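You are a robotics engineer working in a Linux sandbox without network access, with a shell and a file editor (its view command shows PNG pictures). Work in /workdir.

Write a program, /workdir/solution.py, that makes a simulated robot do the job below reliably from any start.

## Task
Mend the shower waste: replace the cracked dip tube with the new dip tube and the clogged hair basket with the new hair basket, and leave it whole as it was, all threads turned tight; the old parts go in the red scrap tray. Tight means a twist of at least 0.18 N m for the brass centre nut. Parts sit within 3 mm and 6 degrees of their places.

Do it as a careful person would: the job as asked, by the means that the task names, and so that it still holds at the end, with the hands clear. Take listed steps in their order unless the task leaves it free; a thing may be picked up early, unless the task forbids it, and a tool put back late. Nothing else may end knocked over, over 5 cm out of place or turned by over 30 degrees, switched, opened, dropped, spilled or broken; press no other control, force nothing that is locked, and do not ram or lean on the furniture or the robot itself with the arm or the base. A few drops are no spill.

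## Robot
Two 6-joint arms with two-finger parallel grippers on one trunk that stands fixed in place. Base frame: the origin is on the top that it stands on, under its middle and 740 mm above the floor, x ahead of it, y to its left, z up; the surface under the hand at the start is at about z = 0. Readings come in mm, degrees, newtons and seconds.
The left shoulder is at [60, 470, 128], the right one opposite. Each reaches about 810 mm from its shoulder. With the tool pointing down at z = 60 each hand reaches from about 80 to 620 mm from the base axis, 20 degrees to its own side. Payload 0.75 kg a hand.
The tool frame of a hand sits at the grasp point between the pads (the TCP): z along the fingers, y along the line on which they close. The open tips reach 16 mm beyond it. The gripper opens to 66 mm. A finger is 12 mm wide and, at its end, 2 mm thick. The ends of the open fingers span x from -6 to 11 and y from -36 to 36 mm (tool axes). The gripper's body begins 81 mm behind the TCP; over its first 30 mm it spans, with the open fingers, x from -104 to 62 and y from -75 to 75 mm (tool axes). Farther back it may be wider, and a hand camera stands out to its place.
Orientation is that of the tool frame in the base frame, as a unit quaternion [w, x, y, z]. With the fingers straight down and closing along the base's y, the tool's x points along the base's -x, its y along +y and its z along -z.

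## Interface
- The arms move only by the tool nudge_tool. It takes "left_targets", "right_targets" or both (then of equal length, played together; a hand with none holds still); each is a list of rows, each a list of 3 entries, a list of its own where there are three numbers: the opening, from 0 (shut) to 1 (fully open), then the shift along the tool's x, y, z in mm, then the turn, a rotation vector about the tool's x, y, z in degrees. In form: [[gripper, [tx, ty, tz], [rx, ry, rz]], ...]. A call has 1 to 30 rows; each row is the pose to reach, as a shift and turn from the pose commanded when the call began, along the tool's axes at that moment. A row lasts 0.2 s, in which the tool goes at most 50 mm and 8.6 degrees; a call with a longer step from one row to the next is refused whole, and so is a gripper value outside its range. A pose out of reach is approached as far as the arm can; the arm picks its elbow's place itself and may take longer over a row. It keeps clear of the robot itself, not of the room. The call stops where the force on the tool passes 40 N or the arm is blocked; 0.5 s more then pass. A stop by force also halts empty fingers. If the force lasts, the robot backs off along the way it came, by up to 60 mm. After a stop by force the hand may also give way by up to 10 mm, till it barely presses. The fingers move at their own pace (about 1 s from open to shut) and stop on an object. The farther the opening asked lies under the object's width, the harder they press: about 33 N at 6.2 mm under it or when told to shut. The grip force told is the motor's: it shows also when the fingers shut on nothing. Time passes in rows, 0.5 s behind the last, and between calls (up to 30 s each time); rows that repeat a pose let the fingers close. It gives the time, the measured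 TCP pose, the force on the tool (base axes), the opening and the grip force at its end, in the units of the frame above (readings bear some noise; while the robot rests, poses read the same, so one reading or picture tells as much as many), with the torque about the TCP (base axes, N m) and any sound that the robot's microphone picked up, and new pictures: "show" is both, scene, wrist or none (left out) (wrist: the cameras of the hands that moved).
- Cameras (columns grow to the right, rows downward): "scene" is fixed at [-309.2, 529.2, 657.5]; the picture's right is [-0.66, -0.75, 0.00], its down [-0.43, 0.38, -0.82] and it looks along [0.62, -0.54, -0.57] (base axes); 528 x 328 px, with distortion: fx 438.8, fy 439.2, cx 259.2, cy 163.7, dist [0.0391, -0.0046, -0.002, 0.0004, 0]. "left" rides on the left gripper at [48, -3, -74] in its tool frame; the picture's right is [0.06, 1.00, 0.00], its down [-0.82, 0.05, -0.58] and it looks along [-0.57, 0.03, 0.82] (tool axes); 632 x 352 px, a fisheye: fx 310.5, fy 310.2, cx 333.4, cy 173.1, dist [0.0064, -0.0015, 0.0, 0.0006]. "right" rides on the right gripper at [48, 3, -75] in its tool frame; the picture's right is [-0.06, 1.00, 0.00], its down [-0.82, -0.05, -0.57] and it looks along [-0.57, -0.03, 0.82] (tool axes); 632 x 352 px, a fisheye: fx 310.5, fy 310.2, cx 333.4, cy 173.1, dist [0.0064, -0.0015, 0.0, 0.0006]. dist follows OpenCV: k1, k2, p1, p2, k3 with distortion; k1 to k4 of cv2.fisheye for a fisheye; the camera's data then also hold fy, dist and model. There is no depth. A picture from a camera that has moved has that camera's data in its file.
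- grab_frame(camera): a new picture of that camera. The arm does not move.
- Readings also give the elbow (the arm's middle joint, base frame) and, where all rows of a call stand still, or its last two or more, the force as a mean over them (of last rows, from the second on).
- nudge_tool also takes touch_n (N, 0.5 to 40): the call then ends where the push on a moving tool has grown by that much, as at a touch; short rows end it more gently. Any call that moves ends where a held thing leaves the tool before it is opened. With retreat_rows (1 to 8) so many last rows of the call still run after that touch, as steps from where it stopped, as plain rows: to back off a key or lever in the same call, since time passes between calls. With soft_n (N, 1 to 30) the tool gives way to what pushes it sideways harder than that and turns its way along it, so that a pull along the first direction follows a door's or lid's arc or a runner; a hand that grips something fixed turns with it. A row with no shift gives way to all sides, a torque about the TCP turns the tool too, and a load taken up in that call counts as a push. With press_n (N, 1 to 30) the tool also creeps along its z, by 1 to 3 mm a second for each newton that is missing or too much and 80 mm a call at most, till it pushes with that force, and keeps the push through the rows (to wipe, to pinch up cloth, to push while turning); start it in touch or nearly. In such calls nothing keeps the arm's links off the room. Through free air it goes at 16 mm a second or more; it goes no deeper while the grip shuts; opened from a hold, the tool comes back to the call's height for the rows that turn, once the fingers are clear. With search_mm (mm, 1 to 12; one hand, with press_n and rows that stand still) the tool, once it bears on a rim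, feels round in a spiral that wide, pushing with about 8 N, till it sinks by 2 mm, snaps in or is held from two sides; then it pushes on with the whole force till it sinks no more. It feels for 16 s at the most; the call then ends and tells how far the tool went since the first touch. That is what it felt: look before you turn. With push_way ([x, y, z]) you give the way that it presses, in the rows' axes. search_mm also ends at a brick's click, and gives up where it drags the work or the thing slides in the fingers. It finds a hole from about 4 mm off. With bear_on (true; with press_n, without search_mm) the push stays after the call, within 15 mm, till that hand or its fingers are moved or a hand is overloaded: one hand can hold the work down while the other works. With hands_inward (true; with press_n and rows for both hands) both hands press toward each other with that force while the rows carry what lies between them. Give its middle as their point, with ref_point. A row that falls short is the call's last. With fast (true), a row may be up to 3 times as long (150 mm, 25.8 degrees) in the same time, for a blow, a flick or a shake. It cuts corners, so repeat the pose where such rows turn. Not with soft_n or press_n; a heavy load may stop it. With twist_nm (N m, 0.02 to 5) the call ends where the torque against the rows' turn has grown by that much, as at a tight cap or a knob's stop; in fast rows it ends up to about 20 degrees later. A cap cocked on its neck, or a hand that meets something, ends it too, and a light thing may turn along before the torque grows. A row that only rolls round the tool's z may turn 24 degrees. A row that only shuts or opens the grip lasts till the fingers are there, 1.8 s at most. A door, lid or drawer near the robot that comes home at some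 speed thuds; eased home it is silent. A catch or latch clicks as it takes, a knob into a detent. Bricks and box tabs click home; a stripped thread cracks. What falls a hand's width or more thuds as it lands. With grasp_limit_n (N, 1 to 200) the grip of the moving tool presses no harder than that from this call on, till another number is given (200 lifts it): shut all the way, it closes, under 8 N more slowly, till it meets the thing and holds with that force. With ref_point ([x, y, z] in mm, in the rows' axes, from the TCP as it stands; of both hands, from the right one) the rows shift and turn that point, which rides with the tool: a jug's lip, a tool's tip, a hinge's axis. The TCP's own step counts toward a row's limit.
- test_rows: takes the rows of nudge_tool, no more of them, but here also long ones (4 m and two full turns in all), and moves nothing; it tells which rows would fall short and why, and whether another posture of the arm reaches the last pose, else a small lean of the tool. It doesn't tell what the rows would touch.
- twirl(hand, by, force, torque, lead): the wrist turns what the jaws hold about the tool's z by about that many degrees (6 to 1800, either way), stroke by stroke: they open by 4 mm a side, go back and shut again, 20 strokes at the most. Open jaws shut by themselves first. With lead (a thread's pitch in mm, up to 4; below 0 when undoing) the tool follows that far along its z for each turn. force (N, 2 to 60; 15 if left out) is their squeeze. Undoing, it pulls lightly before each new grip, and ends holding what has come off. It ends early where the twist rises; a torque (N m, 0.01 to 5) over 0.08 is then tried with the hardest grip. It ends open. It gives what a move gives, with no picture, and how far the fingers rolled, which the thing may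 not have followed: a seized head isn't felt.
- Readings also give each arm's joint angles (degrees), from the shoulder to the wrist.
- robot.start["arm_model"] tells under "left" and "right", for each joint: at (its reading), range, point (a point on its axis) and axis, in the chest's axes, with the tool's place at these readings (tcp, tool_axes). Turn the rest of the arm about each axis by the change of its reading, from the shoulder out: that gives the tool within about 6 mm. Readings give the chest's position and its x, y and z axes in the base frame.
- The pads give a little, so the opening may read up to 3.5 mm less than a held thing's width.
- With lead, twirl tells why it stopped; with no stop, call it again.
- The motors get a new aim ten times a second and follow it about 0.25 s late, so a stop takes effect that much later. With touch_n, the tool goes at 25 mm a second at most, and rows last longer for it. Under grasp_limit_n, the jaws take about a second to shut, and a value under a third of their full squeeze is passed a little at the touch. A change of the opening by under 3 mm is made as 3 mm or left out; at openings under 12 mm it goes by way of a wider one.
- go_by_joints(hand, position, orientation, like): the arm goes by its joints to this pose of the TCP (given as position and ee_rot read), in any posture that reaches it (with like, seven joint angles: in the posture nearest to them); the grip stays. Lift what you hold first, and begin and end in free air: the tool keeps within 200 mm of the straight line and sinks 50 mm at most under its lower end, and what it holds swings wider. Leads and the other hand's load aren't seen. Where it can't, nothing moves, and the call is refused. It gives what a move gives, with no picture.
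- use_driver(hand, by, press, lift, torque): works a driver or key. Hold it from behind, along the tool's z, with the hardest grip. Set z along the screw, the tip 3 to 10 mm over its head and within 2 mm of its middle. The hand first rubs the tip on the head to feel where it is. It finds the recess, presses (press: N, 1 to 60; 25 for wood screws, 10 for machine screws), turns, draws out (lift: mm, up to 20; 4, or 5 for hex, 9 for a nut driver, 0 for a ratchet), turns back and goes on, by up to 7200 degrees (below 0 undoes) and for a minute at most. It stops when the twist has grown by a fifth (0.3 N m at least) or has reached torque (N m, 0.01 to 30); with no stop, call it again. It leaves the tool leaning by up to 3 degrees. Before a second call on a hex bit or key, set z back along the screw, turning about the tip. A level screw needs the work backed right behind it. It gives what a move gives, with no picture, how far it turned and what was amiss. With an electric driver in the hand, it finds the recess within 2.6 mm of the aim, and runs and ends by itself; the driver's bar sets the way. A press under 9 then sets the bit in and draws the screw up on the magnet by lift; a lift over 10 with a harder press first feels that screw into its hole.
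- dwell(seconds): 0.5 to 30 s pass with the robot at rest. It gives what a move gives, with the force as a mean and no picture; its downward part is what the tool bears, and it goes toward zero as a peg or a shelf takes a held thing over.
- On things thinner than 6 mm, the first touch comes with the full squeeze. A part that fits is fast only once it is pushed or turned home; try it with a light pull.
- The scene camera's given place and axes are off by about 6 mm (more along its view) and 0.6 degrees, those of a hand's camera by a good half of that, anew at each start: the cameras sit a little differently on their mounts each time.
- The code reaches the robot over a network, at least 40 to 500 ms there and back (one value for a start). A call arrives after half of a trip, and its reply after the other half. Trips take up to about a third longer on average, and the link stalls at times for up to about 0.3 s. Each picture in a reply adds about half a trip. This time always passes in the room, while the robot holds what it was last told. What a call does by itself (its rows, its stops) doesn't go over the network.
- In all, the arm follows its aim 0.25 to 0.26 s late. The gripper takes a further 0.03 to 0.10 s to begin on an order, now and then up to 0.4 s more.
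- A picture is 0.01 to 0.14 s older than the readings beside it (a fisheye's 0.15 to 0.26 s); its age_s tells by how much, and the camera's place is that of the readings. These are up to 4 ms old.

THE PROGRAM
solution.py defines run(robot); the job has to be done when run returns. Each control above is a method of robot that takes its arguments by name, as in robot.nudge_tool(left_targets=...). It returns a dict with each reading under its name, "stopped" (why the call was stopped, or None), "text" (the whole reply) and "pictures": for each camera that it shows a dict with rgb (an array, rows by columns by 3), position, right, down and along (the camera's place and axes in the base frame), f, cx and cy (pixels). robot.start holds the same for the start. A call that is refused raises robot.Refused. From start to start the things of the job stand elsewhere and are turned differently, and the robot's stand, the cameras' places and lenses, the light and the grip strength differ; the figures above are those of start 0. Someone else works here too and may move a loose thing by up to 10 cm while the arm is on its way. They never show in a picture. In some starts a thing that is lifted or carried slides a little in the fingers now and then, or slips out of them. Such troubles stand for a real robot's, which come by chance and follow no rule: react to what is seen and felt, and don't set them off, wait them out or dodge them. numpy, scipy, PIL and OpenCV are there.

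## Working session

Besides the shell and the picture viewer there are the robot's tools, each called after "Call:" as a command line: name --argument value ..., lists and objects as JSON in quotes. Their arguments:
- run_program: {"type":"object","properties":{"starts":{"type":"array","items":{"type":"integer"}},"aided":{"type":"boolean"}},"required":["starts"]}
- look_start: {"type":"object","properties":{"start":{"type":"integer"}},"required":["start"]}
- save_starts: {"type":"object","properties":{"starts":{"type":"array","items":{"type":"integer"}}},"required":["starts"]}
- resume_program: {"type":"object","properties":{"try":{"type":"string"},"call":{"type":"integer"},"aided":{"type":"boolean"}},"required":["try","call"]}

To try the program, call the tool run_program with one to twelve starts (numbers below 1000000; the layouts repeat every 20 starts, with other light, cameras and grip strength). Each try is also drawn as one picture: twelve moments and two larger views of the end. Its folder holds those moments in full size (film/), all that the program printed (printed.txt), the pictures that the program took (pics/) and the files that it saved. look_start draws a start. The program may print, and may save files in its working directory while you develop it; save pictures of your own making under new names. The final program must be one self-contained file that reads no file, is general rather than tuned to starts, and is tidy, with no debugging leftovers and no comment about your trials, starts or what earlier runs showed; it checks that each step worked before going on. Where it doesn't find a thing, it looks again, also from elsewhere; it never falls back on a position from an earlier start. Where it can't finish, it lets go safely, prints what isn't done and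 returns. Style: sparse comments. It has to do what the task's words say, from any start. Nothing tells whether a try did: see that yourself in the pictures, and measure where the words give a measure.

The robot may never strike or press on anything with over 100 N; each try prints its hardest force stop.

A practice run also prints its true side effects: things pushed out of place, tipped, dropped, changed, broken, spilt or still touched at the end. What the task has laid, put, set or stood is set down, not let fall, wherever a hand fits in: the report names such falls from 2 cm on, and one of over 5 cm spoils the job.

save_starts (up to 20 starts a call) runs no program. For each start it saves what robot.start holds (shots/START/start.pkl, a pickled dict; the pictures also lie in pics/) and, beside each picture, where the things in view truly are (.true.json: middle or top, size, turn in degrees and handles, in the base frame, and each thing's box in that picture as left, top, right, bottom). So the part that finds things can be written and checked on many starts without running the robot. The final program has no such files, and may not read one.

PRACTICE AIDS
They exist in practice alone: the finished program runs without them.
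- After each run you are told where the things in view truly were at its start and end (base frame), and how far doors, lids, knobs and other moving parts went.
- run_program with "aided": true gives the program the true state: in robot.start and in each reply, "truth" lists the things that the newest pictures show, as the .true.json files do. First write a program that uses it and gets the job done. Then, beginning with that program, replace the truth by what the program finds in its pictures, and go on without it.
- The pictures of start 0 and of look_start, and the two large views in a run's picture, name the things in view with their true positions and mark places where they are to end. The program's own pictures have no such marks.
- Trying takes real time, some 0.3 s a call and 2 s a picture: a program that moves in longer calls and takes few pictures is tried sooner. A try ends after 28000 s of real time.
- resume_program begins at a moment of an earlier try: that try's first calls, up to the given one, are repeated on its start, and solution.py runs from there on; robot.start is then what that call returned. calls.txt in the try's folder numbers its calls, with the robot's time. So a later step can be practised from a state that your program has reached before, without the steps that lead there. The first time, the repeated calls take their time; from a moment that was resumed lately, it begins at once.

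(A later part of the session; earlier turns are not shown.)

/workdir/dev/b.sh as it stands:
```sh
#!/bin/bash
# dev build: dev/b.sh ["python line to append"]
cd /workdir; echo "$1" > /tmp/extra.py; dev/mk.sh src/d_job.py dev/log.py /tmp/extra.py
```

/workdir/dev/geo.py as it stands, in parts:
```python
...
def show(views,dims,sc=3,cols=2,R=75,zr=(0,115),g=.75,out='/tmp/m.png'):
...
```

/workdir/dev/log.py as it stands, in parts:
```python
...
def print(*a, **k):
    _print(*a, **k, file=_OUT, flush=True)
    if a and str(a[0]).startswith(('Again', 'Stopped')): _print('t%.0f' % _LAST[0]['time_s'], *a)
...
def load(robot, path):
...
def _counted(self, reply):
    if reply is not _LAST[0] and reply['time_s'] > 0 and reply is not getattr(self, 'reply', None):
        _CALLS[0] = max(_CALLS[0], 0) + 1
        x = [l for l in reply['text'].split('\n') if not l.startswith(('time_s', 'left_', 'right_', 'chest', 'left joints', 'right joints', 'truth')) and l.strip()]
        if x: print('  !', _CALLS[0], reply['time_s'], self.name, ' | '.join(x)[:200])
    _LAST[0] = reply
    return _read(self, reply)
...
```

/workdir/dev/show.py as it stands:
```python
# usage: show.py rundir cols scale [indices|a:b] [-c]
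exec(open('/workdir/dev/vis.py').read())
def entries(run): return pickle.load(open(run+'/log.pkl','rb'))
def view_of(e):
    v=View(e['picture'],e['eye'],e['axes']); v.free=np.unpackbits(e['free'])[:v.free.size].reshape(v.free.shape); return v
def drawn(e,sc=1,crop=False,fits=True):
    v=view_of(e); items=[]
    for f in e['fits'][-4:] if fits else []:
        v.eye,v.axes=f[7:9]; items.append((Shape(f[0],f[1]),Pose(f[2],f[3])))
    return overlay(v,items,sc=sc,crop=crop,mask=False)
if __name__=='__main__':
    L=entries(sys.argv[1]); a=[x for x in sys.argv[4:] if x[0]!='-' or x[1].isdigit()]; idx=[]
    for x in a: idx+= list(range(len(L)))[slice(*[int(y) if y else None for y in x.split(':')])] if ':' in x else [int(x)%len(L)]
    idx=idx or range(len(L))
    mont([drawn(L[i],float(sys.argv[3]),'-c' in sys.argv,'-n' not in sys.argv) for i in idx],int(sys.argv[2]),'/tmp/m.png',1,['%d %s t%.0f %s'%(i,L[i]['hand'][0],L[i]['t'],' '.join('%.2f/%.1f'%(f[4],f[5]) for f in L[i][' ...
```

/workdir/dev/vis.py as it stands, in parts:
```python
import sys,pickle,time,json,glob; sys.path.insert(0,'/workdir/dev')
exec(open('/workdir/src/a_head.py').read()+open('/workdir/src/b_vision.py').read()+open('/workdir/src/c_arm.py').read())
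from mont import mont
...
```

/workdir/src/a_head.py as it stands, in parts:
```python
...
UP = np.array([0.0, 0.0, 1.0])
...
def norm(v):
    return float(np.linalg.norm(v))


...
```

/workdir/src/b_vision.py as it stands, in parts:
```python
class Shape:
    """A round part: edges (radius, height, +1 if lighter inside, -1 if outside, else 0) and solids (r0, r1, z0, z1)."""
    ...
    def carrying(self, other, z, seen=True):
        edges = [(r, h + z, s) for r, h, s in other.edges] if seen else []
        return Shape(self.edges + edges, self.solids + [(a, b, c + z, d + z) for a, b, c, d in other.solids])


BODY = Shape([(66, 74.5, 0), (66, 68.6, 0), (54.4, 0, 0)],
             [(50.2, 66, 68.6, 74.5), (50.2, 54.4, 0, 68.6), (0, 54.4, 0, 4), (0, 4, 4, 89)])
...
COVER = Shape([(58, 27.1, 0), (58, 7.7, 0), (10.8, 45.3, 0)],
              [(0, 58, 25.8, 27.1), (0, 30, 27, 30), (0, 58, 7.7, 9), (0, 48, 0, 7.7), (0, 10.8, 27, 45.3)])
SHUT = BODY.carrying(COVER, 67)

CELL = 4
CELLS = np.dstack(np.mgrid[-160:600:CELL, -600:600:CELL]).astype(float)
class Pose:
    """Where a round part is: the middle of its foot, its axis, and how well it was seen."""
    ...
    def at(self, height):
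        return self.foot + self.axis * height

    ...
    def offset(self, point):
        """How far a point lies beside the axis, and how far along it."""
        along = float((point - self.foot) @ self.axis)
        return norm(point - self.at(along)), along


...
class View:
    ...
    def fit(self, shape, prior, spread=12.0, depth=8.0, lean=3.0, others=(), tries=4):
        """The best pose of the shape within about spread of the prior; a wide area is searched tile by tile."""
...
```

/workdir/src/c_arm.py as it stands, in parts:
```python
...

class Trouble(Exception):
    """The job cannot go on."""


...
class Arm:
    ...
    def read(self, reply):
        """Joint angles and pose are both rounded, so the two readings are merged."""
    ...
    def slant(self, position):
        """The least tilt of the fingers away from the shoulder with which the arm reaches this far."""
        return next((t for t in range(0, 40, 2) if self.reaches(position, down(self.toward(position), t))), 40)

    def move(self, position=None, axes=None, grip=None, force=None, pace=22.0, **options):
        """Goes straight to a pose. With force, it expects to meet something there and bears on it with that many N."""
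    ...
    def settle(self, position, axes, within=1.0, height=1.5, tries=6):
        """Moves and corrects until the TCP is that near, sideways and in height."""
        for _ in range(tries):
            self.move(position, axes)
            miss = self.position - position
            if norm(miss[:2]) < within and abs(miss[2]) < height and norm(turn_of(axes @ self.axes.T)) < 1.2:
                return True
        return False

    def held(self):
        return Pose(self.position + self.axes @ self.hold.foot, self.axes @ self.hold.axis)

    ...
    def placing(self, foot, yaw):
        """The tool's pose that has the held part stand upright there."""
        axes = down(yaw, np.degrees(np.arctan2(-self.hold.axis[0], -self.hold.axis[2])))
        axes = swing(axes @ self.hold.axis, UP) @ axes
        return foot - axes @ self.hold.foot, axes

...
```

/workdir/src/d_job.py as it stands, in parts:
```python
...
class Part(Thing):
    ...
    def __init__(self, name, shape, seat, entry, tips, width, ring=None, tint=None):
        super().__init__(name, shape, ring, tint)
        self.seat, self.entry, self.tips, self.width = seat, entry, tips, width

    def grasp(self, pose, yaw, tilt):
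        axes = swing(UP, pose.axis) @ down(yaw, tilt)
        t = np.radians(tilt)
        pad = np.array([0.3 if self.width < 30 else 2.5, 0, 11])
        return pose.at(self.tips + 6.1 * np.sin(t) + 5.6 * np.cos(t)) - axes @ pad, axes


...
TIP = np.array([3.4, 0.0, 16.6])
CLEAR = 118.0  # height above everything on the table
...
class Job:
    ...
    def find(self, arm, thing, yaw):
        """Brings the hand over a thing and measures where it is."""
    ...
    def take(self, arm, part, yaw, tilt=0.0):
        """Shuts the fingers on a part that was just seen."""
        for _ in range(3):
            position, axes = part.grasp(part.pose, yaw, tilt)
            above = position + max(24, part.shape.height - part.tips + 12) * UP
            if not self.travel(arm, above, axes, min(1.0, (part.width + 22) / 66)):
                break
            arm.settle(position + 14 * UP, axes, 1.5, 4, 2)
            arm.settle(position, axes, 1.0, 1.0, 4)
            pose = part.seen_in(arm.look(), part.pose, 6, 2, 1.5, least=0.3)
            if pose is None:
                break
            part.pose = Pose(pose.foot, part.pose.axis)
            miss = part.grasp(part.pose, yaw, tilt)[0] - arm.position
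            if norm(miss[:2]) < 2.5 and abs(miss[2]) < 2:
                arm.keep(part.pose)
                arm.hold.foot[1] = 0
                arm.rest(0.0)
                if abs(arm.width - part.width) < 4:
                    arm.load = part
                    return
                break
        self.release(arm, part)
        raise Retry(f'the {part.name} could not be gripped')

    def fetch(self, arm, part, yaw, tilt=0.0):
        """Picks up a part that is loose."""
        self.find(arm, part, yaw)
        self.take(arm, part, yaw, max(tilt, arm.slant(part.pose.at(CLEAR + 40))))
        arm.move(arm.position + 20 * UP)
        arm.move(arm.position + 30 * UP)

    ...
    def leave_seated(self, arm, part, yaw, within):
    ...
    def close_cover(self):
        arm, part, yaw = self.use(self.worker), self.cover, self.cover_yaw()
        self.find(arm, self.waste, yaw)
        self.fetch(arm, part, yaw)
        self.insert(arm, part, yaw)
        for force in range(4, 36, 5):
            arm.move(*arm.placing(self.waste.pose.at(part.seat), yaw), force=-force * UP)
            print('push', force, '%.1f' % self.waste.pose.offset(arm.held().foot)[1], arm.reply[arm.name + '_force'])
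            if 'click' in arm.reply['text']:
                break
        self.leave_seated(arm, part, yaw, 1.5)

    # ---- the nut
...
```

```bash
cd /workdir && grep -n "" runs/037_start8/dev.txt | cut -c1-200 | grep -v "stops so far: [0-9]*, the hardest at [0-9]* N$" | sed -n 25,70p; python3 - <<'E'
import pickle
L=pickle.load(open('runs/037_start8/log.pkl','rb'))
for i,e in enumerate(L):
    if e['hand']=='left': print(i,round(e['t']),e['position'].round(0),e['width'])
E
```

```text
25:204 t417 take left new tube
26:211 t427 insert left new tube
27:sight (array([-0.3,  1.1,  1.5]), 0.69, 0.51)
28:peck [0. 0. 0.] 35.1 [0.3, -0.3, 0.3]
29:press 3 17.5
30:new tube seated 20.85273126527364
31:     T shower waste body [297.0, -50.0, 45.0] yaw -59.0 tilt 0 [0.0, 89.0]
32:     T new dip tube [288.0, -55.0, 42.0] yaw 67.0 tilt 0 [18.0, 66.0]
33:     T new hair basket [267.0, 127.0, 19.0] yaw 37.0 tilt 0 [4.0, 34.0]
34:     T brass centre nut [140.0, -127.0, 7.0] yaw -105.0 tilt 0 [0.0, 14.0]
35:     T chrome waste cover [68.0, -200.0, 23.0] yaw -60.0 tilt 0 [0.0, 45.0]
36:[s6.pkl call 227]
37:227 t457 fit_spare new basket
38:230 t463 take left new basket
39:  ! 234 469.1 left stops so far: 1, the hardest at 44 N | stopped in row 3 (left hand): the force on the tool passed its limit at 44 N (the readings are from after the stop); the commanded pose is 
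45:  ! 240 477.3 left stops so far: 2, the hardest at 44 N | stopped in row 3 (left hand): the force on the tool passed its limit at 40 N (the readings are from after the stop); the commanded pose is 
48:  ! 243 481.2 left stops so far: 3, the hardest at 44 N | stopped in row 3 (left hand): the force on the tool passed its limit at 40 N (the readings are from after the stop); the commanded pose is 
53:  ! 248 488.1 left stops so far: 4, the hardest at 44 N | stopped in row 3 (left hand): the force on the tool passed its limit at 42 N (the readings are from after the stop); the commanded pose is 
60:Again: the new basket could not be gripped.
61:[s6.pkl call 254]
62:254 t496 fit_spare new basket
65:256 t498 take left new basket
70:  ! 261 505.7 left stops so far: 5, the hardest at 46 N | stopped in row 3 (left hand): the force on the tool passed its limit at 46 N (the readings are from after the stop); the commanded pose is 
79:  ! 270 517.7 left stops so far: 6, the hardest at 46 N | stopped in row 3 (left hand): the force on the tool passed its limit at 41 N (the readings are from after the stop); the commanded pose is 
87:  ! 278 527.8 left stops so far: 7, the hardest at 46 N | stopped in row 2 (left hand): the force on the tool passed its limit at 40 N (the readings are from after the stop); the commanded pose is 
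93:Again: the new basket could not be gripped.
94:[s6.pkl call 283]
95:283 t534 fit_spare new basket
98:285 t536 take left new basket
103:  ! 290 543.9 left stops so far: 8, the hardest at 46 N | stopped in row 3 (left hand): the force on the tool passed its limit at 44 N (the readings are from after the stop); the commanded pose is
111:  ! 298 554.1 left stops so far: 9, the hardest at 46 N | stopped in row 3 (left hand): the force on the tool passed its limit at 42 N (the readings are from after the stop); the commanded pose is
117:  ! 304 561.9 left stops so far: 10, the hardest at 46 N | stopped in row 3 (left hand): the force on the tool passed its limit at 44 N (the readings are from after the stop); the commanded pose i
124:Again: the new basket could not be gripped.
125:[s6.pkl call 310]
126:310 t570 fit_spare new basket
129:312 t572 take left new basket
135:  ! 318 580.8 left stops so far: 11, the hardest at 46 N | stopped in row 3 (left hand): the force on the tool passed its limit at 42 N (the readings are from after the stop); the commanded pose i
142:  ! 325 590.2 left stops so far: 12, the hardest at 46 N | stopped in row 3 (left hand): the force on the tool passed its limit at 40 N (the readings are from after the stop); the commanded pose i
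148:  ! 331 598.2 left stops so far: 13, the hardest at 46 N | stopped in row 3 (left hand): the force on the tool passed its limit at 42 N (the readings are from after the stop); the commanded pose i
154:Again: the new basket could not be gripped.
155:[s6.pkl call 336]
156:336 t604 fit_spare new basket
159:338 t607 take left new basket
164:  ! 343 614.6 left stops so far: 14, the hardest at 46 N | stopped in row 3 (left hand): the force on the tool passed its limit at 41 N (the readings are from after the stop); the commanded pose i
173:  ! 352 626.9 left stops so far: 15, the hardest at 46 N | stopped in row 3 (left hand): the force on the tool passed its limit at 40 N (the readings are from after the stop); the commanded pose i
180:  ! 359 636.2 left stops so far: 16, the hardest at 48 N | stopped in row 3 (left hand): the force on the tool passed its limit at 48 N (the readings are from after the stop); the commanded pose i
0 3 [249. 109. 249.] 65.9
1 7 [140. 131. 251.] 65.9
2 10 [170. 281. 252.] 65.9
3 16 [ 70. 290. 250.] 65.9
8 43 [272. -18. 163.] 65.9
9 48 [253. -42. 168.] 65.9
10 52 [262.   9. 152.] 65.9
14 84 [-19. 235. 251.] 65.9
15 88 [ 99. 235. 250.] 65.9
19 113 [247.  32. 126.] 65.9
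20 120 [260.  10.  85.] 0.0
45 407 [249. 264.  97.] 65.9
46 412 [218. 295. 233.] 65.9
47 417 [205. 235.  97.] 65.9
48 422 [215. 223.  59.] 65.9
49 434 [224.  94. 170.] 46.8
50 443 [288. -57. 122.] 46.8
51 447 [287. -57. 100.] 46.8
52 457 [280. -42. 134.] 65.7
53 463 [258. 136.  82.] 65.7
54 473 [272. 121.  57.] 65.4
55 482 [276. 116.  57.] 65.7
56 492 [281. 110.  57.] 65.7
57 498 [272. 123.  77.] 65.7
58 508 [278. 109.  57.] 65.4
59 520 [283. 104.  57.] 65.5
60 530 [287.  98.  57.] 65.4
61 536 [279. 110.  78.] 65.9
62 546 [290.  93.  57.] 65.9
63 556 [294.  89.  57.] 65.9
64 566 [297.  84.  57.] 65.8
65 572 [289.  98.  77.] 65.9
66 582 [299.  83.  57.] 65.9
67 591 [303.  78.  57.] 65.9
68 600 [306.  74.  57.] 65.9
69 607 [298.  86.  78.] 65.8
70 617 [309.  69.  57.] 65.7
71 628 [313.  65.  58.] 65.8
72 637 [315.  61.  58.] 65.8
73 644 [308.  72.  78.] 65.8
74 653 [318.  57.  58.] 65.8
75 662 [321.  53.  58.] 65.8
76 671 [325.  50.  58.] 65.8
```

```bash
cd /workdir && python3 dev/show.py runs/037_start8 2 1.3 1 2 45 46 53 54 -n
```

```text
(no output)
```

View /tmp/m.png

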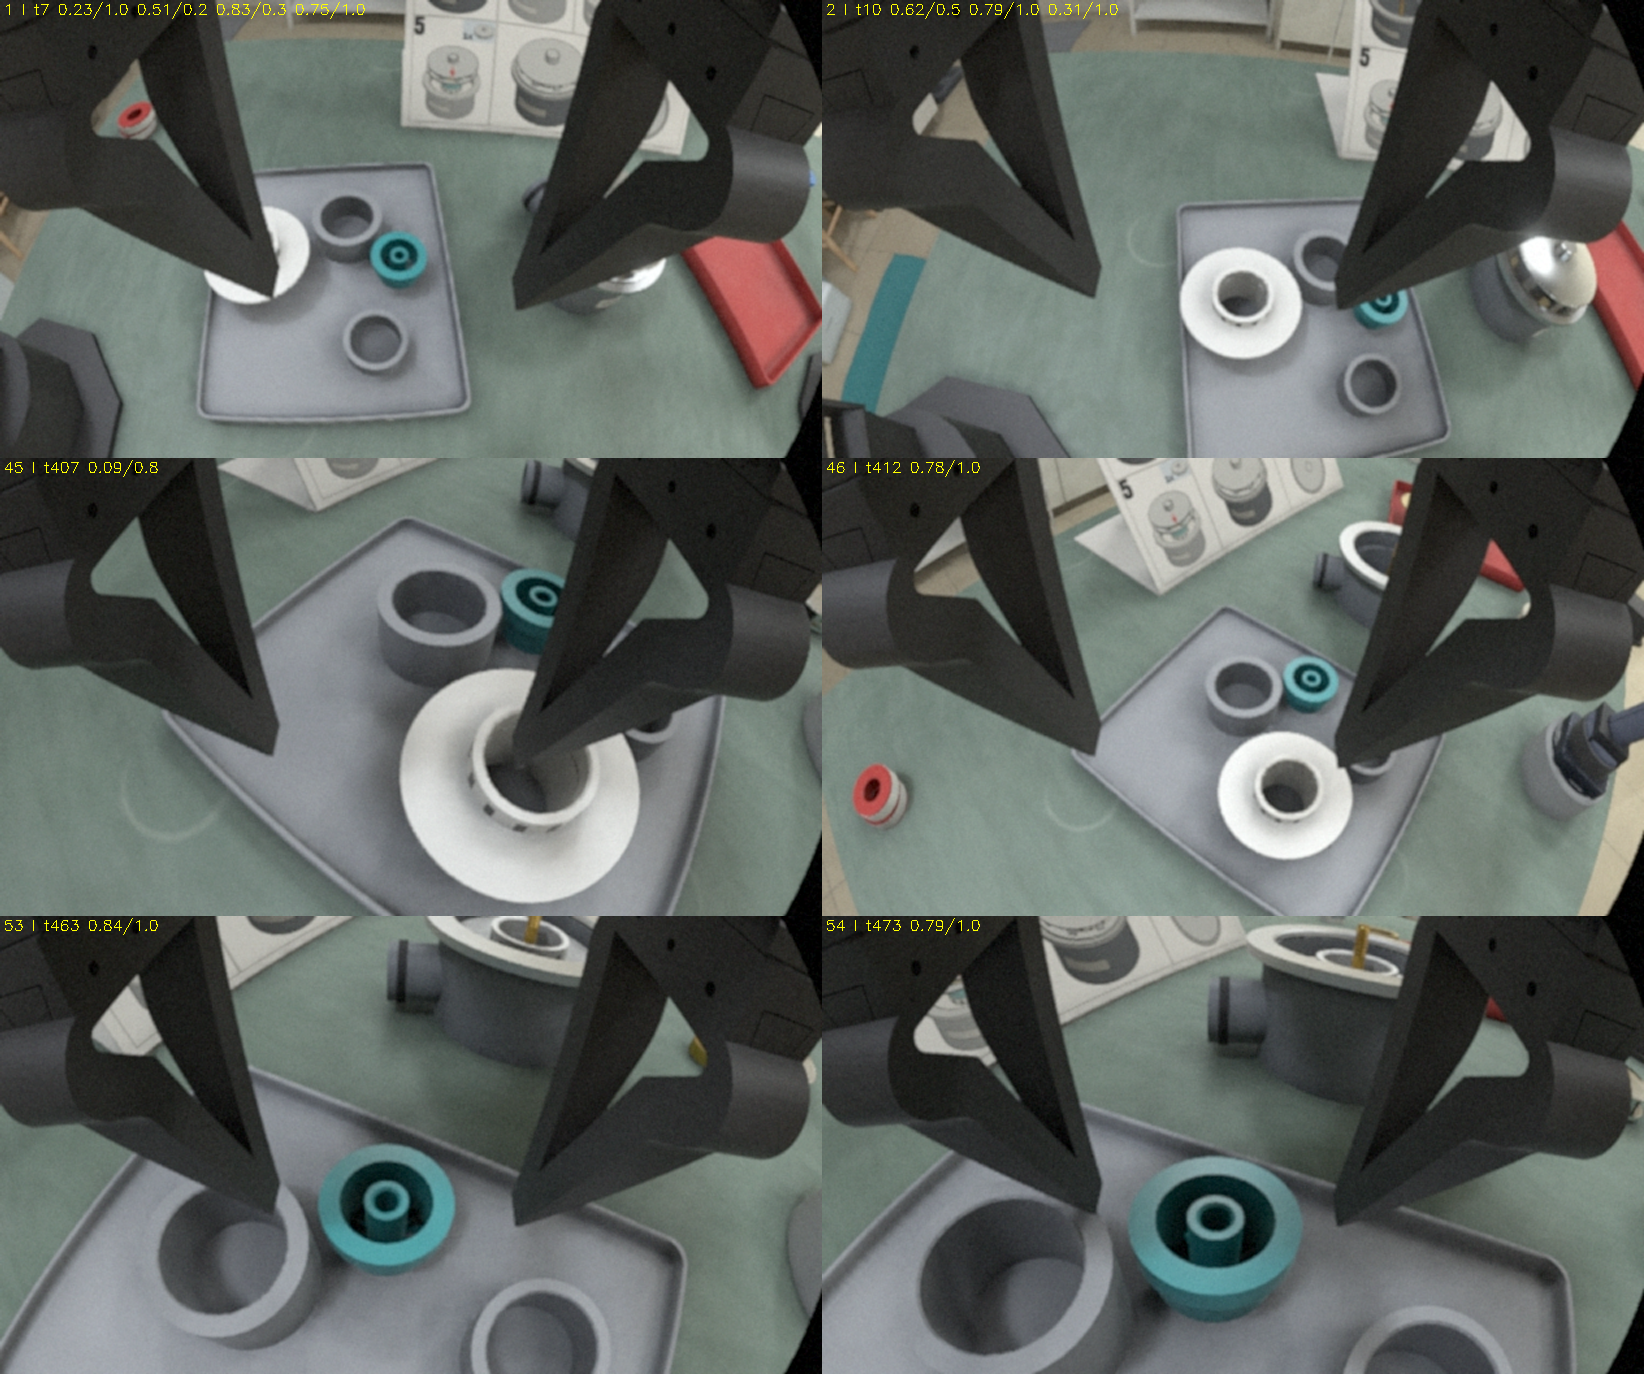

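```bash
cd /workdir && cat > /tmp/st.py <<'E'
exec(open('/workdir/dev/show.py').read().split("if __name__")[0])
L=entries('runs/037_start8')
for i in (46,45,53,54):
    v=view_of(L[i]); best=[]
    for ro in (29,30,31,32,33):
        for ri in (23.5,24.5,25.5):
            S=Shape([(ro,38,0),(ri,38,-1),(ro,4,0)],[(ri,ro,0,38)])
            p=v.fit(S,Pose([305,175,0]),25,1,0.5)
            best.append((round(p.score,2),ro,ri,p.foot.round(1)))
    print(i,sorted(best,key=lambda b:-b[0])[:4])
E
python3 /tmp/st.py; grep -h "stopped in row" runs/037_start*/dev.txt | grep -v "limit at" | cut -c1-150 | head -20
```

```text
46 [(0.74, 32, 24.5, array([302.6, 175.2,  -0.1])), (0.69, 32, 23.5, array([302.6, 175.2,   0.1])), (0.57, 33, 24.5, array([302.9, 175. ,  -0.2])), (0.55, 31, 24.5, array([302.3, 176.1,   0. ]))]
45 [(0.66, 32, 24.5, array([303.9, 175.1,  -0.2])), (0.52, 32, 23.5, array([303.8, 175.2,   0.1])), (0.47, 31, 24.5, array([303.5, 176.1,   0.1])), (0.46, 33, 24.5, array([304.8, 174.4,  -0.7]))]
53 [(0.64, 32, 24.5, array([303.8, 175.3,  -0.3])), (0.49, 32, 23.5, array([303.8, 175.4,   0.5])), (0.47, 31, 24.5, array([302.8, 175.6,   0.4])), (0.44, 33, 25.5, array([305. , 175. ,  -0.3]))]
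54 [(0.51, 32, 24.5, array([308.4, 170.2,  -0.2])), (0.45, 33, 25.5, array([310.3, 169.6,  -2.5])), (0.43, 33, 24.5, array([308.3, 170.2,  -0.1])), (0.41, 31, 24.5, array([307.3, 170. ,   0.7]))]
84.1 83.4 82.6 81.9 81.3 80.5 79.8 79.3 78.6 77.8 77.0 76.3 75.5   ! 359 724.2 right stopped in row 14 (right hand): the torque grew by the amount ask
83.9 83.1 82.4 81.9 81.1 80.3 79.6 79.0 78.2 77.6 77.0 76.0 75.4   ! 366 640.9 right stopped in row 11 (right hand): the torque grew by the amount ask
84.1 83.5 82.7 81.9 81.3 80.6 79.9 79.1 78.5 77.8 77.0 76.4 75.7   ! 364 642.9 right stopped in row 15 (right hand): the torque grew by the amount ask
83.8 83.1 82.4 81.8 81.0 80.3 79.5 78.8 78.1 77.5 76.8 75.9 75.2   ! 384 719.7 left stopped in row 15 (left hand): the torque grew by the amount asked
84.1 83.4 82.6 82.1 81.3 80.5 79.9 79.2 78.4 77.6 77.2 76.3 75.9   ! 381 685.2 right stopped in row 14 (right hand): the torque grew by the amount ask
84.2 83.5 82.8 82.2 81.2 80.6 79.7 79.1 78.4 77.6 76.9 76.2 75.6   ! 356 638.0 right stopped in row 15 (right hand): the torque grew by the amount ask
83.8 83.2 82.5 81.8 81.1 80.4 79.9 79.1 78.5 77.7 76.9 76.1 75.3   ! 375 644.3 right stopped in row 15 (right hand): the torque grew by the amount ask
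```

```bash
cd /workdir && python3 - <<'E'
import re
def sub(f,a,b,n=1):
    s=open(f).read(); assert s.count(a)>=1,(f,a); open(f,'w').write(s.replace(a,b,n))
sub('src/b_vision.py',"SHUT = BODY.carrying(COVER, 67)\n","SHUT = BODY.carrying(COVER, 67)\nSTAND = Shape([(32, 38, 0), (24.4, 38, -1), (32, 4, 0)], [(24.4, 32, 0, 38)])\n")
sub('src/c_arm.py','''            miss = self.position - position
            if norm(miss[:2]) < within''','''            miss = self.position - position
            if self.reply['stopped']:
                break
            if norm(miss[:2]) < within''')
sub('src/c_arm.py','''    def held(self):''','''    def lower(self, position, axes):
        """Comes down on a pose by feel; False if the tool lands on something before."""
        for _ in range(2):
            self.move(position, axes, pace=5, touch_n=12)
            if self.position[2] < position[2] + 4:
                return True
        return False

    def held(self):''')
sub('src/c_arm.py','''class Trouble(Exception):''','''def clearance(position, axes, width, obstacles):
    """How far the hand keeps from obstacles, which are upright cylinders (middle of the top, radius)."""
    half = np.array([[x, width / 2 + y, z] for xs, y, z in (((-2, 9), 1, 17), ((-9, 17), 7, -12), ((-12, 25), 14, -32),
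                                                            ((-15, 27), 42, -45)) for x in xs])
    body = np.mgrid[-104:63:41.5, 0:76:37.5, -81:-80].reshape(3, -1).T
    points = position + np.vstack([half, half * [1, -1, 1], body, body * [1, -1, 1]]) @ axes.T
    return min(np.maximum(np.linalg.norm((points - top)[:, :2], axis=1) - radius, points[:, 2] - top[2]).min()
               for top, radius in obstacles)


class Trouble(Exception):''')
sub('src/d_job.py','''            arm.settle(position + 14 * UP, axes, 1.5, 4, 2)
            arm.settle(position, axes, 1.0, 1.0, 4)
''','''            arm.settle(position + 20 * UP, axes, 1.5, 4, 2)
            if not arm.lower(position, axes):
                part.snags += [(arm.position + arm.axes @ (TIP + [0, side * arm.width / 2, -3]), 8) for side in (1, -1)]
                break
            arm.settle(position, axes, 1.0, 1.0, 3)
''')
sub('src/d_job.py','''        self.seat, self.entry, self.tips, self.width = seat, entry, tips, width
''','''        self.seat, self.entry, self.tips, self.width = seat, entry, tips, width
        self.opening, self.snags = min(66, width + 22), []
''')
sub('src/d_job.py',"min(1.0, (part.width + 22) / 66)","part.opening / 66")
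sub('src/d_job.py','''        self.find(arm, part, yaw)
        self.take(arm, part, yaw, max(tilt, arm.slant(part.pose.at(CLEAR + 40))))
''','''        view = self.find(arm, part, yaw)
        obstacles = part.snags + [(self.waste.pose.at(75), BODY.radius)]
        if part is self.nut:
            obstacles.append((self.cover.pose.at(30), COVER.radius))
        stand = view.fit(STAND, Pose(part.pose.foot * [1, 1, 0]), 80, 1, 0.5)
        if stand.score > 0.42:
            obstacles.append((stand.at(STAND.height), STAND.radius))
        tilt = max(tilt, arm.slant(part.pose.at(CLEAR + 40)))
        best = max(yaw + np.arange(-90, 91, 15), key=lambda way: -abs(way - yaw) / 100
                   + min(6, clearance(*part.grasp(part.pose, way, tilt), part.opening, obstacles)))
        print('stand', stand.foot, round(stand.score, 2), 'yaw', round(best - yaw))
        self.take(arm, part, best, tilt)
''')
sub('src/d_job.py','''        for force in range(4, 36, 5):
            arm.move(*arm.placing(self.waste.pose.at(part.seat), yaw), force=-force * UP)
            print('push', force, '%.1f' % self.waste.pose.offset(arm.held().foot)[1], arm.reply[arm.name + '_force'])
            if 'click' in arm.reply['text']:
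                break
        self.leave_seated(arm, part, yaw, 1.5)
''','''        for force in range(4, 36, 5):
            heard = arm.move(*arm.placing(self.waste.pose.at(part.seat), yaw), force=-force * UP)['text']
            print('push', force, '%.1f' % self.waste.pose.offset(arm.held().foot)[1], arm.reply[arm.name + '_force'])
            if 'snap' in heard or arm.reply['stopped']:
                break
        self.leave_seated(arm, part, yaw, 1.5 if 'snap' in heard else 0.7)
''')
sub('dev/log.py',"""'right joints', 'truth')) and l.strip()]""","""'right joints', 'truth', 'stops so far')) and l.strip()]""")
E
dev/b.sh; grep -h "snap\|^push\|cover seated" runs/037_start*/dev.txt | cut -c1-60 | awk '{printf "%s; ", $0} /seated/ {print ""}' | sed 's/\[[^]]*\]//g' | cut -c1-220
```

```text
push 4 68.5 ; push 9 68.1 ;   ! 406 795.4 right heard: snap; push 14 67.1 ; push 19 67.1 ; push 24 67.1 ; push 29 67.0 ; push 34 66.8 ; cover seated 67.1148309725158; 
push 4 68.0 ; push 9 67.9 ;   ! 413 694.8 right heard: snap; push 14 66.9 ; push 19 66.8 ; push 24 66.8 ; push 29 66.7 ; push 34 67.0 ; cover seated 66.03752234036578; 
push 4 68.0 ; push 9 67.8 ;   ! 408 697.0 right heard: snap; push 14 66.7 ; push 19 66.6 ; push 24 66.0 ; push 29 65.6 ; push 34 62.2 ; cover seated 67.11761085128778; 
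push 4 68.2 ;   ! 432 786.0 left heard: snap; push 9 67.3 ; push 14 67.3 ; push 19 67.2 ; push 24 67.2 ; push 29 67.2 ; push 34 67.2 ; cover seated 66.97912903086329; 
push 4 68.1 ;   ! 429 745.0 right heard: snap; push 9 67.0 ; push 14 66.9 ; push 19 66.8 ; push 24 66.6 ; push 29 66.5 ; push 34 66.7 ; cover seated 67.00778808679641; 
push 4 68.2 ;   ! 406 698.4 right heard: snap; push 9 67.2 ; push 14 67.2 ; push 19 67.2 ; push 24 66.6 ; push 29 66.4 ; push 34 65.0 ; cover seated 66.70465012284812; 
push 4 68.3 ; push 9 68.1 ;   ! 428 706.9 right heard: snap; push 14 67.2 ; push 19 67.1 ; push 24 67.0 ; push 29 66.8 ; push 34 66.0 ; cover seated 67.01947715136167; 
```

Call:
run_program --starts '[8,1,6,7,11,12,13,14,15,16,17,18]' --aided true

```text
start 8: the program ran to its end; ended at 777 s after 419 calls; force stops 0; side effects: none; picture: runs/038_start8/film.png
truly, at the start (base frame, mm): shower waste body middle [295.0, -52.0, 45.0], turned -59.0 degrees; new dip tube middle [256.0, 255.0, 28.0], turned 85.0 degrees; new hair basket middle [267.0, 127.0, 19.0], turned 37.0 degrees; chrome waste cover middle [286.0, -57.0, 90.0], turned -59.0 degrees; cracked dip tube middle [286.0, -57.0, 42.0], turned -59.0 degrees; clogged hair basket middle [286.0, -57.0, 60.0], turned -59.0 degrees; red scrap tray top [278.0, -327.0, 4.0], turned -68.0 degrees; waste spares tray middle [255.0, 191.0, 19.0], turned -82.0 degrees; shower waste leaflet middle [573.0, -72.0, 133.0], turned -88.0 degrees; red scrap tray middle [278.0, -327.0, 14.0], turned -68.0 degrees
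truly, at the end (base frame, mm): shower waste body middle [298.0, -50.0, 45.0], turned -59.0 degrees; new dip tube middle [289.0, -56.0, 42.0], turned 67.0 degrees; new hair basket middle [289.0, -56.0, 60.0], turned 59.0 degrees; brass centre nut middle [289.0, -55.0, 82.0], turned -72.0 degrees; chrome waste cover middle [289.0, -55.0, 90.0], turned -57.0 degrees; cracked dip tube middle [326.0, -292.0, 28.0], turned -87.0 degrees; clogged hair basket middle [241.0, -340.0, 19.0], turned -84.0 degrees; red scrap tray top [278.0, -327.0, 4.0], turned -68.0 degrees; red scrap tray middle [278.0, -327.0, 14.0], turned -68.0 degrees; waste spares tray middle [255.0, 191.0, 19.0], turned -82.0 degrees; thread tape reel middle [462.0, 507.0, 23.0], turned -90.0 degrees; thread tape reel middle [460.0, 510.0, 8.0], turned -90.0 degrees

start 1: the program ran to its end; ended at 781 s after 432 calls; force stops 0; side effects: none; picture: runs/038_start1/film.png
truly, at the start (base frame, mm): shower waste body middle [204.0, -27.0, 45.0], turned -76.0 degrees; new dip tube middle [316.0, 295.0, 28.0], turned 53.0 degrees; new hair basket middle [199.0, 262.0, 19.0], turned -167.0 degrees; chrome waste cover middle [194.0, -29.0, 90.0], turned -76.0 degrees; red scrap tray top [285.0, -242.0, 4.0], turned -91.0 degrees; shower waste leaflet middle [527.0, -18.0, 133.0], turned -88.0 degrees; red scrap tray middle [285.0, -242.0, 14.0], turned -91.0 degrees; waste spares tray middle [275.0, 235.0, 19.0], turned -90.0 degrees
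truly, at the end (base frame, mm): shower waste body middle [204.0, -29.0, 45.0], turned -77.0 degrees; new dip tube middle [194.0, -31.0, 42.0], turned 9.0 degrees; new hair basket middle [194.0, -31.0, 60.0], turned 171.0 degrees; brass centre nut middle [194.0, -31.0, 82.0], turned -102.0 degrees; chrome waste cover middle [194.0, -31.0, 90.0], turned -77.0 degrees; cracked dip tube middle [338.0, -239.0, 28.0], turned -109.0 degrees; clogged hair basket middle [233.0, -243.0, 19.0], turned -97.0 degrees; red scrap tray top [285.0, -242.0, 4.0], turned -91.0 degrees; waste spares tray middle [275.0, 235.0, 19.0], turned -90.0 degrees; red scrap tray middle [285.0, -242.0, 14.0], turned -91.0 degrees; thread tape reel middle [412.0, 557.0, 23.0], turned -90.0 degrees; thread tape reel middle [410.0, 560.0, 8.0], turned -90.0 degrees; tap grease tub middle [430.0, -560.0, 20.0], turned -110.0 degrees

start 6: the program ran to its end; ended at 809 s after 414 calls; force stops 0; side effects: none; picture: runs/038_start6/film.png
truly, at the start (base frame, mm): shower waste body middle [328.0, 40.0, 45.0], turned -62.0 degrees; new dip tube middle [370.0, 265.0, 30.0], turned -90.0 degrees; new hair basket middle [255.0, 245.0, 21.0], turned -90.0 degrees; chrome waste cover middle [319.0, 35.0, 90.0], turned -62.0 degrees; red scrap tray top [252.0, -227.0, 4.0], turned -66.0 degrees; waste spares tray middle [325.0, 285.0, 19.0], turned -90.0 degrees; shower waste leaflet middle [587.0, 44.0, 133.0], turned -90.0 degrees; red scrap tray middle [252.0, -227.0, 14.0], turned -66.0 degrees
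truly, at the end (base frame, mm): shower waste body middle [329.0, 39.0, 45.0], turned -62.0 degrees; new dip tube middle [321.0, 34.0, 42.0], turned -117.0 degrees; new hair basket middle [320.0, 34.0, 60.0], turned -103.0 degrees; chrome waste cover middle [320.0, 34.0, 90.0], turned -62.0 degrees; cracked dip tube middle [292.0, -194.0, 28.0], turned -75.0 degrees; clogged hair basket middle [208.0, -236.0, 19.0], turned -65.0 degrees; red scrap tray top [252.0, -227.0, 4.0], turned -66.0 degrees; red scrap tray middle [252.0, -227.0, 14.0], turned -66.0 degrees; waste spares tray middle [325.0, 285.0, 19.0], turned -90.0 degrees; tap grease tub middle [480.0, -510.0, 20.0], turned -110.0 degrees

start 7: the program ran to its end; ended at 735 s after 416 calls; force stops 0; side effects: none; picture: runs/038_start7/film.png
truly, at the start (base frame, mm): shower waste body middle [275.0, -14.0, 45.0], turned -49.0 degrees; new dip tube middle [317.0, 215.0, 30.0], turned -91.0 degrees; new hair basket middle [199.0, 250.0, 19.0], turned -39.0 degrees; chrome waste cover middle [268.0, -20.0, 90.0], turned -49.0 degrees; cracked dip tube middle [268.0, -20.0, 42.0], turned -49.0 degrees; clogged hair basket middle [268.0, -20.0, 60.0], turned -49.0 degrees; red scrap tray top [252.0, -265.0, 4.0], turned -92.0 degrees; waste spares tray middle [272.0, 235.0, 19.0], turned -91.0 degrees; shower waste leaflet middle [522.0, -66.0, 133.0], turned -89.0 degrees; red scrap tray middle [252.0, -265.0, 14.0], turned -92.0 degrees
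truly, at the end (base frame, mm): shower waste body middle [273.0, -17.0, 45.0], turned -48.0 degrees; new dip tube middle [265.0, -24.0, 42.0], turned -114.0 degrees; new hair basket middle [265.0, -23.0, 60.0], turned -50.0 degrees; brass centre nut middle [265.0, -24.0, 82.0], turned -76.0 degrees; chrome waste cover middle [265.0, -24.0, 90.0], turned -53.0 degrees; cracked dip tube middle [307.0, -263.0, 28.0], turned -73.0 degrees; clogged hair basket middle [199.0, -265.0, 19.0], turned -66.0 degrees; red scrap tray top [252.0, -265.0, 4.0], turned -92.0 degrees; red scrap tray middle [252.0, -265.0, 14.0], turned -92.0 degrees; waste spares tray middle [272.0, 235.0, 19.0], turned -91.0 degrees; thread tape reel middle [412.0, 557.0, 23.0], turned -90.0 degrees; thread tape reel middle [410.0, 560.0, 8.0], turned -90.0 degrees; tap grease tub middle [430.0, -560.0, 20.0], turned -110.0 degrees

start 11: the program ran to its end; ended at 861 s after 413 calls; force stops 0; side effects: none; picture: runs/038_start11/film.png
truly, at the start (base frame, mm): shower waste body middle [252.0, -57.0, 45.0], turned -78.0 degrees; new dip tube middle [345.0, 211.0, 29.0], turned 2.0 degrees; new hair basket middle [281.0, 117.0, 19.0], turned 164.0 degrees; chrome waste cover middle [242.0, -59.0, 90.0], turned -78.0 degrees; cracked dip tube middle [242.0, -59.0, 42.0], turned -78.0 degrees; clogged hair basket middle [242.0, -59.0, 60.0], turned -78.0 degrees; red scrap tray top [311.0, -332.0, 4.0], turned -109.0 degrees; waste spares tray middle [291.0, 168.0, 19.0], turned -96.0 degrees; shower waste leaflet middle [570.0, 50.0, 133.0], turned -92.0 degrees; red scrap tray middle [311.0, -332.0, 14.0], turned -109.0 degrees
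truly, at the end (base frame, mm): shower waste body middle [251.0, -60.0, 45.0], turned -78.0 degrees; new dip tube middle [241.0, -62.0, 42.0], turned -27.0 degrees; new hair basket middle [241.0, -63.0, 60.0], turned 104.0 degrees; brass centre nut middle [241.0, -62.0, 82.0], turned -104.0 degrees; chrome waste cover middle [241.0, -62.0, 90.0], turned -79.0 degrees; cracked dip tube middle [364.0, -349.0, 28.0], turned -121.0 degrees; clogged hair basket middle [266.0, -318.0, 19.0], turned -108.0 degrees; red scrap tray top [311.0, -332.0, 4.0], turned -109.0 degrees; red scrap tray middle [311.0, -332.0, 14.0], turned -109.0 degrees; waste spares tray middle [291.0, 168.0, 19.0], turned -96.0 degrees

start 12: the program ran to its end; ended at 760 s after 447 calls; force stops 0; side effects: none; picture: runs/038_start12/film.png
truly, at the start (base frame, mm): shower waste body middle [201.0, 6.0, 45.0], turned -86.0 degrees; new dip tube middle [261.0, 274.0, 29.0], turned -119.0 degrees; new hair basket middle [146.0, 245.0, 19.0], turned 126.0 degrees; chrome waste cover middle [191.0, 6.0, 90.0], turned -86.0 degrees; red scrap tray top [197.0, -252.0, 4.0], turned -59.0 degrees; tap grease tub middle [380.0, -560.0, 20.0], turned -110.0 degrees; waste spares tray middle [225.0, 235.0, 19.0], turned -90.0 degrees; shower waste leaflet middle [480.0, 13.0, 133.0], turned -90.0 degrees; red scrap tray middle [197.0, -252.0, 14.0], turned -59.0 degrees; thread tape reel middle [362.0, 557.0, 23.0], turned -90.0 degrees
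truly, at the end (base frame, mm): shower waste body middle [201.0, 5.0, 45.0], turned -86.0 degrees; chrome waste cover middle [191.0, 4.0, 90.0], turned -86.0 degrees; cracked dip tube middle [244.0, -215.0, 28.0], turned -107.0 degrees; clogged hair basket middle [155.0, -275.0, 19.0], turned -101.0 degrees; red scrap tray top [197.0, -252.0, 4.0], turned -59.0 degrees; red scrap tray middle [197.0, -252.0, 14.0], turned -59.0 degrees; waste spares tray middle [225.0, 235.0, 19.0], turned -90.0 degrees; thread tape reel middle [362.0, 557.0, 23.0], turned -90.0 degrees; tap grease tub middle [380.0, -560.0, 20.0], turned -110.0 degrees; thread tape reel middle [360.0, 560.0, 8.0], turned -90.0 degrees
t508 Again: the nut got away.

start 13: the program ran to its end; ended at 860 s after 448 calls; force stops 0; side effects: none; picture: runs/038_start13/film.png
truly, at the start (base frame, mm): shower waste body middle [348.0, 12.0, 45.0], turned -106.0 degrees; new dip tube middle [361.0, 246.0, 30.0], turned -91.0 degrees; new hair basket middle [246.0, 228.0, 21.0], turned -91.0 degrees; chrome waste cover middle [338.0, 15.0, 90.0], turned -106.0 degrees; red scrap tray top [271.0, -235.0, 4.0], turned -83.0 degrees; waste spares tray middle [317.0, 267.0, 19.0], turned -91.0 degrees; shower waste leaflet middle [571.0, 3.0, 133.0], turned -90.0 degrees; red scrap tray middle [271.0, -235.0, 14.0], turned -83.0 degrees
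truly, at the end (base frame, mm): shower waste body middle [343.0, 16.0, 45.0], turned -109.0 degrees; new dip tube middle [334.0, 19.0, 42.0], turned -117.0 degrees; new hair basket middle [334.0, 19.0, 60.0], turned -105.0 degrees; chrome waste cover middle [333.0, 20.0, 90.0], turned -107.0 degrees; cracked dip tube middle [318.0, -218.0, 28.0], turned -121.0 degrees; clogged hair basket middle [228.0, -239.0, 19.0], turned -112.0 degrees; red scrap tray top [271.0, -235.0, 4.0], turned -83.0 degrees; red scrap tray middle [271.0, -235.0, 14.0], turned -83.0 degrees; waste spares tray middle [317.0, 267.0, 19.0], turned -91.0 degrees; tap grease tub middle [480.0, -510.0, 20.0], turned -110.0 degrees

start 14: the program ran to its end; ended at 317 s after 153 calls; force stops 0; side effects: none; picture: runs/038_start14/film.png
truly, at the start (base frame, mm): shower waste body middle [365.0, 11.0, 45.0], turned -93.0 degrees; new dip tube middle [358.0, 238.0, 30.0], turned -95.0 degrees; new hair basket middle [253.0, 290.0, 19.0], turned 153.0 degrees; chrome waste cover middle [354.0, 12.0, 90.0], turned -93.0 degrees; red scrap tray top [275.0, -191.0, 4.0], turned -84.0 degrees; waste spares tray middle [315.0, 262.0, 19.0], turned -95.0 degrees; red scrap tray middle [275.0, -191.0, 14.0], turned -84.0 degrees; shower waste leaflet middle [577.0, 0.0, 133.0], turned -92.0 degrees; thread tape reel middle [462.0, 557.0, 23.0], turned -90.0 degrees; thread tape reel middle [460.0, 560.0, 8.0], turned -90.0 degrees
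truly, at the end (base frame, mm): shower waste body middle [367.0, 8.0, 45.0], turned -92.0 degrees; new dip tube middle [358.0, 238.0, 30.0], turned -95.0 degrees; new hair basket middle [253.0, 290.0, 19.0], turned 153.0 degrees; brass centre nut middle [323.0, 12.0, 68.0], turned -70.0 degrees; chrome waste cover middle [64.0, 199.0, 23.0], turned -92.0 degrees; cracked dip tube middle [357.0, 9.0, 42.0], turned -92.0 degrees; clogged hair basket middle [357.0, 8.0, 60.0], turned -91.0 degrees; red scrap tray top [275.0, -191.0, 4.0], turned -84.0 degrees; red scrap tray middle [275.0, -191.0, 14.0], turned -84.0 degrees; waste spares tray middle [315.0, 262.0, 19.0], turned -95.0 degrees; thread tape reel middle [462.0, 557.0, 23.0], turned -90.0 degrees
t313 Stopped, as the nut was not found. Not done: undo the nut, scrap the clogged basket, scrap the cracked tube, fit the new tube, fit the new basket, tighten the nut, put on the cover.

start 15: the program ran to its end; ended at 847 s after 466 calls; force stops 0; side effects: none; picture: runs/038_start15/film.png
truly, at the start (base frame, mm): shower waste body middle [294.0, 8.0, 45.0], turned -87.0 degrees; new dip tube middle [307.0, 240.0, 30.0], turned -95.0 degrees; new hair basket middle [220.0, 293.0, 19.0], turned 1.0 degrees; chrome waste cover middle [284.0, 7.0, 90.0], turned -87.0 degrees; red scrap tray top [255.0, -202.0, 4.0], turned -97.0 degrees; shower waste leaflet middle [521.0, 53.0, 133.0], turned -91.0 degrees; red scrap tray middle [255.0, -202.0, 14.0], turned -97.0 degrees; waste spares tray middle [264.0, 264.0, 19.0], turned -95.0 degrees
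truly, at the end (base frame, mm): shower waste body middle [294.0, 6.0, 45.0], turned -86.0 degrees; new dip tube middle [284.0, 5.0, 42.0], turned -60.0 degrees; new hair basket middle [284.0, 5.0, 60.0], turned -17.0 degrees; chrome waste cover middle [284.0, 5.0, 90.0], turned -84.0 degrees; cracked dip tube middle [303.0, -196.0, 28.0], turned -102.0 degrees; clogged hair basket middle [203.0, -191.0, 19.0], turned -102.0 degrees; red scrap tray top [255.0, -202.0, 4.0], turned -97.0 degrees; waste spares tray middle [264.0, 264.0, 19.0], turned -95.0 degrees; red scrap tray middle [255.0, -202.0, 14.0], turned -97.0 degrees; tap grease tub middle [430.0, -510.0, 20.0], turned -110.0 degrees; thread tape reel middle [412.0, 607.0, 23.0], turned -90.0 degrees; thread tape reel middle [410.0, 610.0, 8.0], turned -90.0 degrees
t454 Again: the new tube got away.

start 16: the program ran to its end; ended at 808 s after 448 calls; force stops 0; side effects: none; picture: runs/038_start16/film.png
truly, at the start (base frame, mm): shower waste body middle [354.0, 11.0, 45.0], turned -100.0 degrees; new dip tube middle [356.0, 234.0, 30.0], turned -89.0 degrees; new hair basket middle [261.0, 275.0, 19.0], turned -158.0 degrees; chrome waste cover middle [344.0, 13.0, 90.0], turned -100.0 degrees; cracked dip tube middle [344.0, 13.0, 42.0], turned -100.0 degrees; red scrap tray top [265.0, -251.0, 4.0], turned -73.0 degrees; waste spares tray middle [310.0, 253.0, 19.0], turned -89.0 degrees; shower waste leaflet middle [569.0, 3.0, 133.0], turned -93.0 degrees; red scrap tray middle [265.0, -251.0, 14.0], turned -73.0 degrees
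truly, at the end (base frame, mm): shower waste body middle [353.0, 13.0, 45.0], turned -100.0 degrees; new dip tube middle [343.0, 14.0, 42.0], turned -108.0 degrees; new hair basket middle [343.0, 14.0, 60.0], turned -173.0 degrees; chrome waste cover middle [342.0, 15.0, 90.0], turned -100.0 degrees; cracked dip tube middle [314.0, -219.0, 28.0], turned -116.0 degrees; clogged hair basket middle [227.0, -249.0, 19.0], turned -108.0 degrees; red scrap tray top [265.0, -251.0, 4.0], turned -73.0 degrees; red scrap tray middle [265.0, -251.0, 14.0], turned -73.0 degrees; waste spares tray middle [310.0, 253.0, 19.0], turned -89.0 degrees; thread tape reel middle [462.0, 557.0, 23.0], turned -90.0 degrees

start 17: the program ran to its end; ended at 384 s after 175 calls; force stops 4, the hardest at 60 N; side effects: sw nut is still touched; sw basket old is still touched; picture: runs/038_start17/film.png
truly, at the start (base frame, mm): shower waste body middle [263.0, -2.0, 45.0], turned -113.0 degrees; new dip tube middle [320.0, 215.0, 30.0], turned -90.0 degrees; new hair basket middle [205.0, 195.0, 21.0], turned -90.0 degrees; chrome waste cover middle [254.0, 3.0, 90.0], turned -113.0 degrees; red scrap tray top [254.0, -267.0, 4.0], turned -116.0 degrees; waste spares tray middle [275.0, 235.0, 19.0], turned -90.0 degrees; shower waste leaflet middle [522.0, -5.0, 133.0], turned -90.0 degrees; red scrap tray middle [254.0, -267.0, 14.0], turned -116.0 degrees
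truly, at the end (base frame, mm): shower waste body middle [183.0, 69.0, 48.0], turned -146.0 degrees; new dip tube middle [317.0, 232.0, 30.0], turned -97.0 degrees; new hair basket middle [201.0, 226.0, 21.0], turned -97.0 degrees; brass centre nut middle [178.0, 75.0, 94.0], turned -8.0 degrees; chrome waste cover middle [-25.0, 322.0, 23.0], turned -143.0 degrees; cracked dip tube middle [177.0, 77.0, 46.0], turned -146.0 degrees; clogged hair basket middle [176.0, 76.0, 64.0], turned -142.0 degrees; red scrap tray top [254.0, -267.0, 4.0], turned -116.0 degrees; waste spares tray middle [275.0, 258.0, 19.0], turned -97.0 degrees; red scrap tray middle [254.0, -267.0, 14.0], turned -116.0 degrees; shower waste leaflet middle [522.0, -5.0, 133.0], turned -90.0 degrees; tap grease tub middle [430.0, -560.0, 20.0], turned -110.0 degrees
t339 Stopped, as there is no room for the nut. Not done: undo the nut, scrap the clogged basket, scrap the cracked tube, fit the new tube, fit the new basket, tighten the nut, put on the cover.

start 18: the program ran to its end; ended at 840 s after 470 calls; force stops 0; side effects: none; picture: runs/038_start18/film.png
truly, at the start (base frame, mm): shower waste body middle [249.0, 43.0, 45.0], turned -109.0 degrees; new dip tube middle [362.0, 328.0, 28.0], turned -102.0 degrees; new hair basket middle [256.0, 301.0, 19.0], turned -82.0 degrees; chrome waste cover middle [240.0, 46.0, 90.0], turned -109.0 degrees; cracked dip tube middle [240.0, 46.0, 42.0], turned -109.0 degrees; red scrap tray top [308.0, -236.0, 4.0], turned -83.0 degrees; waste spares tray middle [297.0, 279.0, 19.0], turned -99.0 degrees; red scrap tray middle [308.0, -236.0, 14.0], turned -83.0 degrees; shower waste leaflet middle [569.0, 90.0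, 133.0], turned -89.0 degrees; thread tape reel middle [462.0, 607.0, 23.0], turned -90.0 degrees; thread tape reel middle [460.0, 610.0, 8.0], turned -90.0 degrees
truly, at the end (base frame, mm): shower waste body middle [248.0, 45.0, 45.0], turned -109.0 degrees; chrome waste cover middle [238.0, 48.0, 90.0], turned -109.0 degrees; cracked dip tube middle [367.0, -216.0, 28.0], turned -140.0 degrees; clogged hair basket middle [265.0, -236.0, 19.0], turned -125.0 degrees; red scrap tray top [308.0, -236.0, 4.0], turned -83.0 degrees; waste spares tray middle [302.0, 283.0, 19.0], turned -100.0 degrees; red scrap tray middle [308.0, -236.0, 14.0], turned -83.0 degrees; tap grease tub middle [480.0, -510.0, 20.0], turned -110.0 degrees
t491 Again: the new basket got away.
t562 Again: the nut got away.
```

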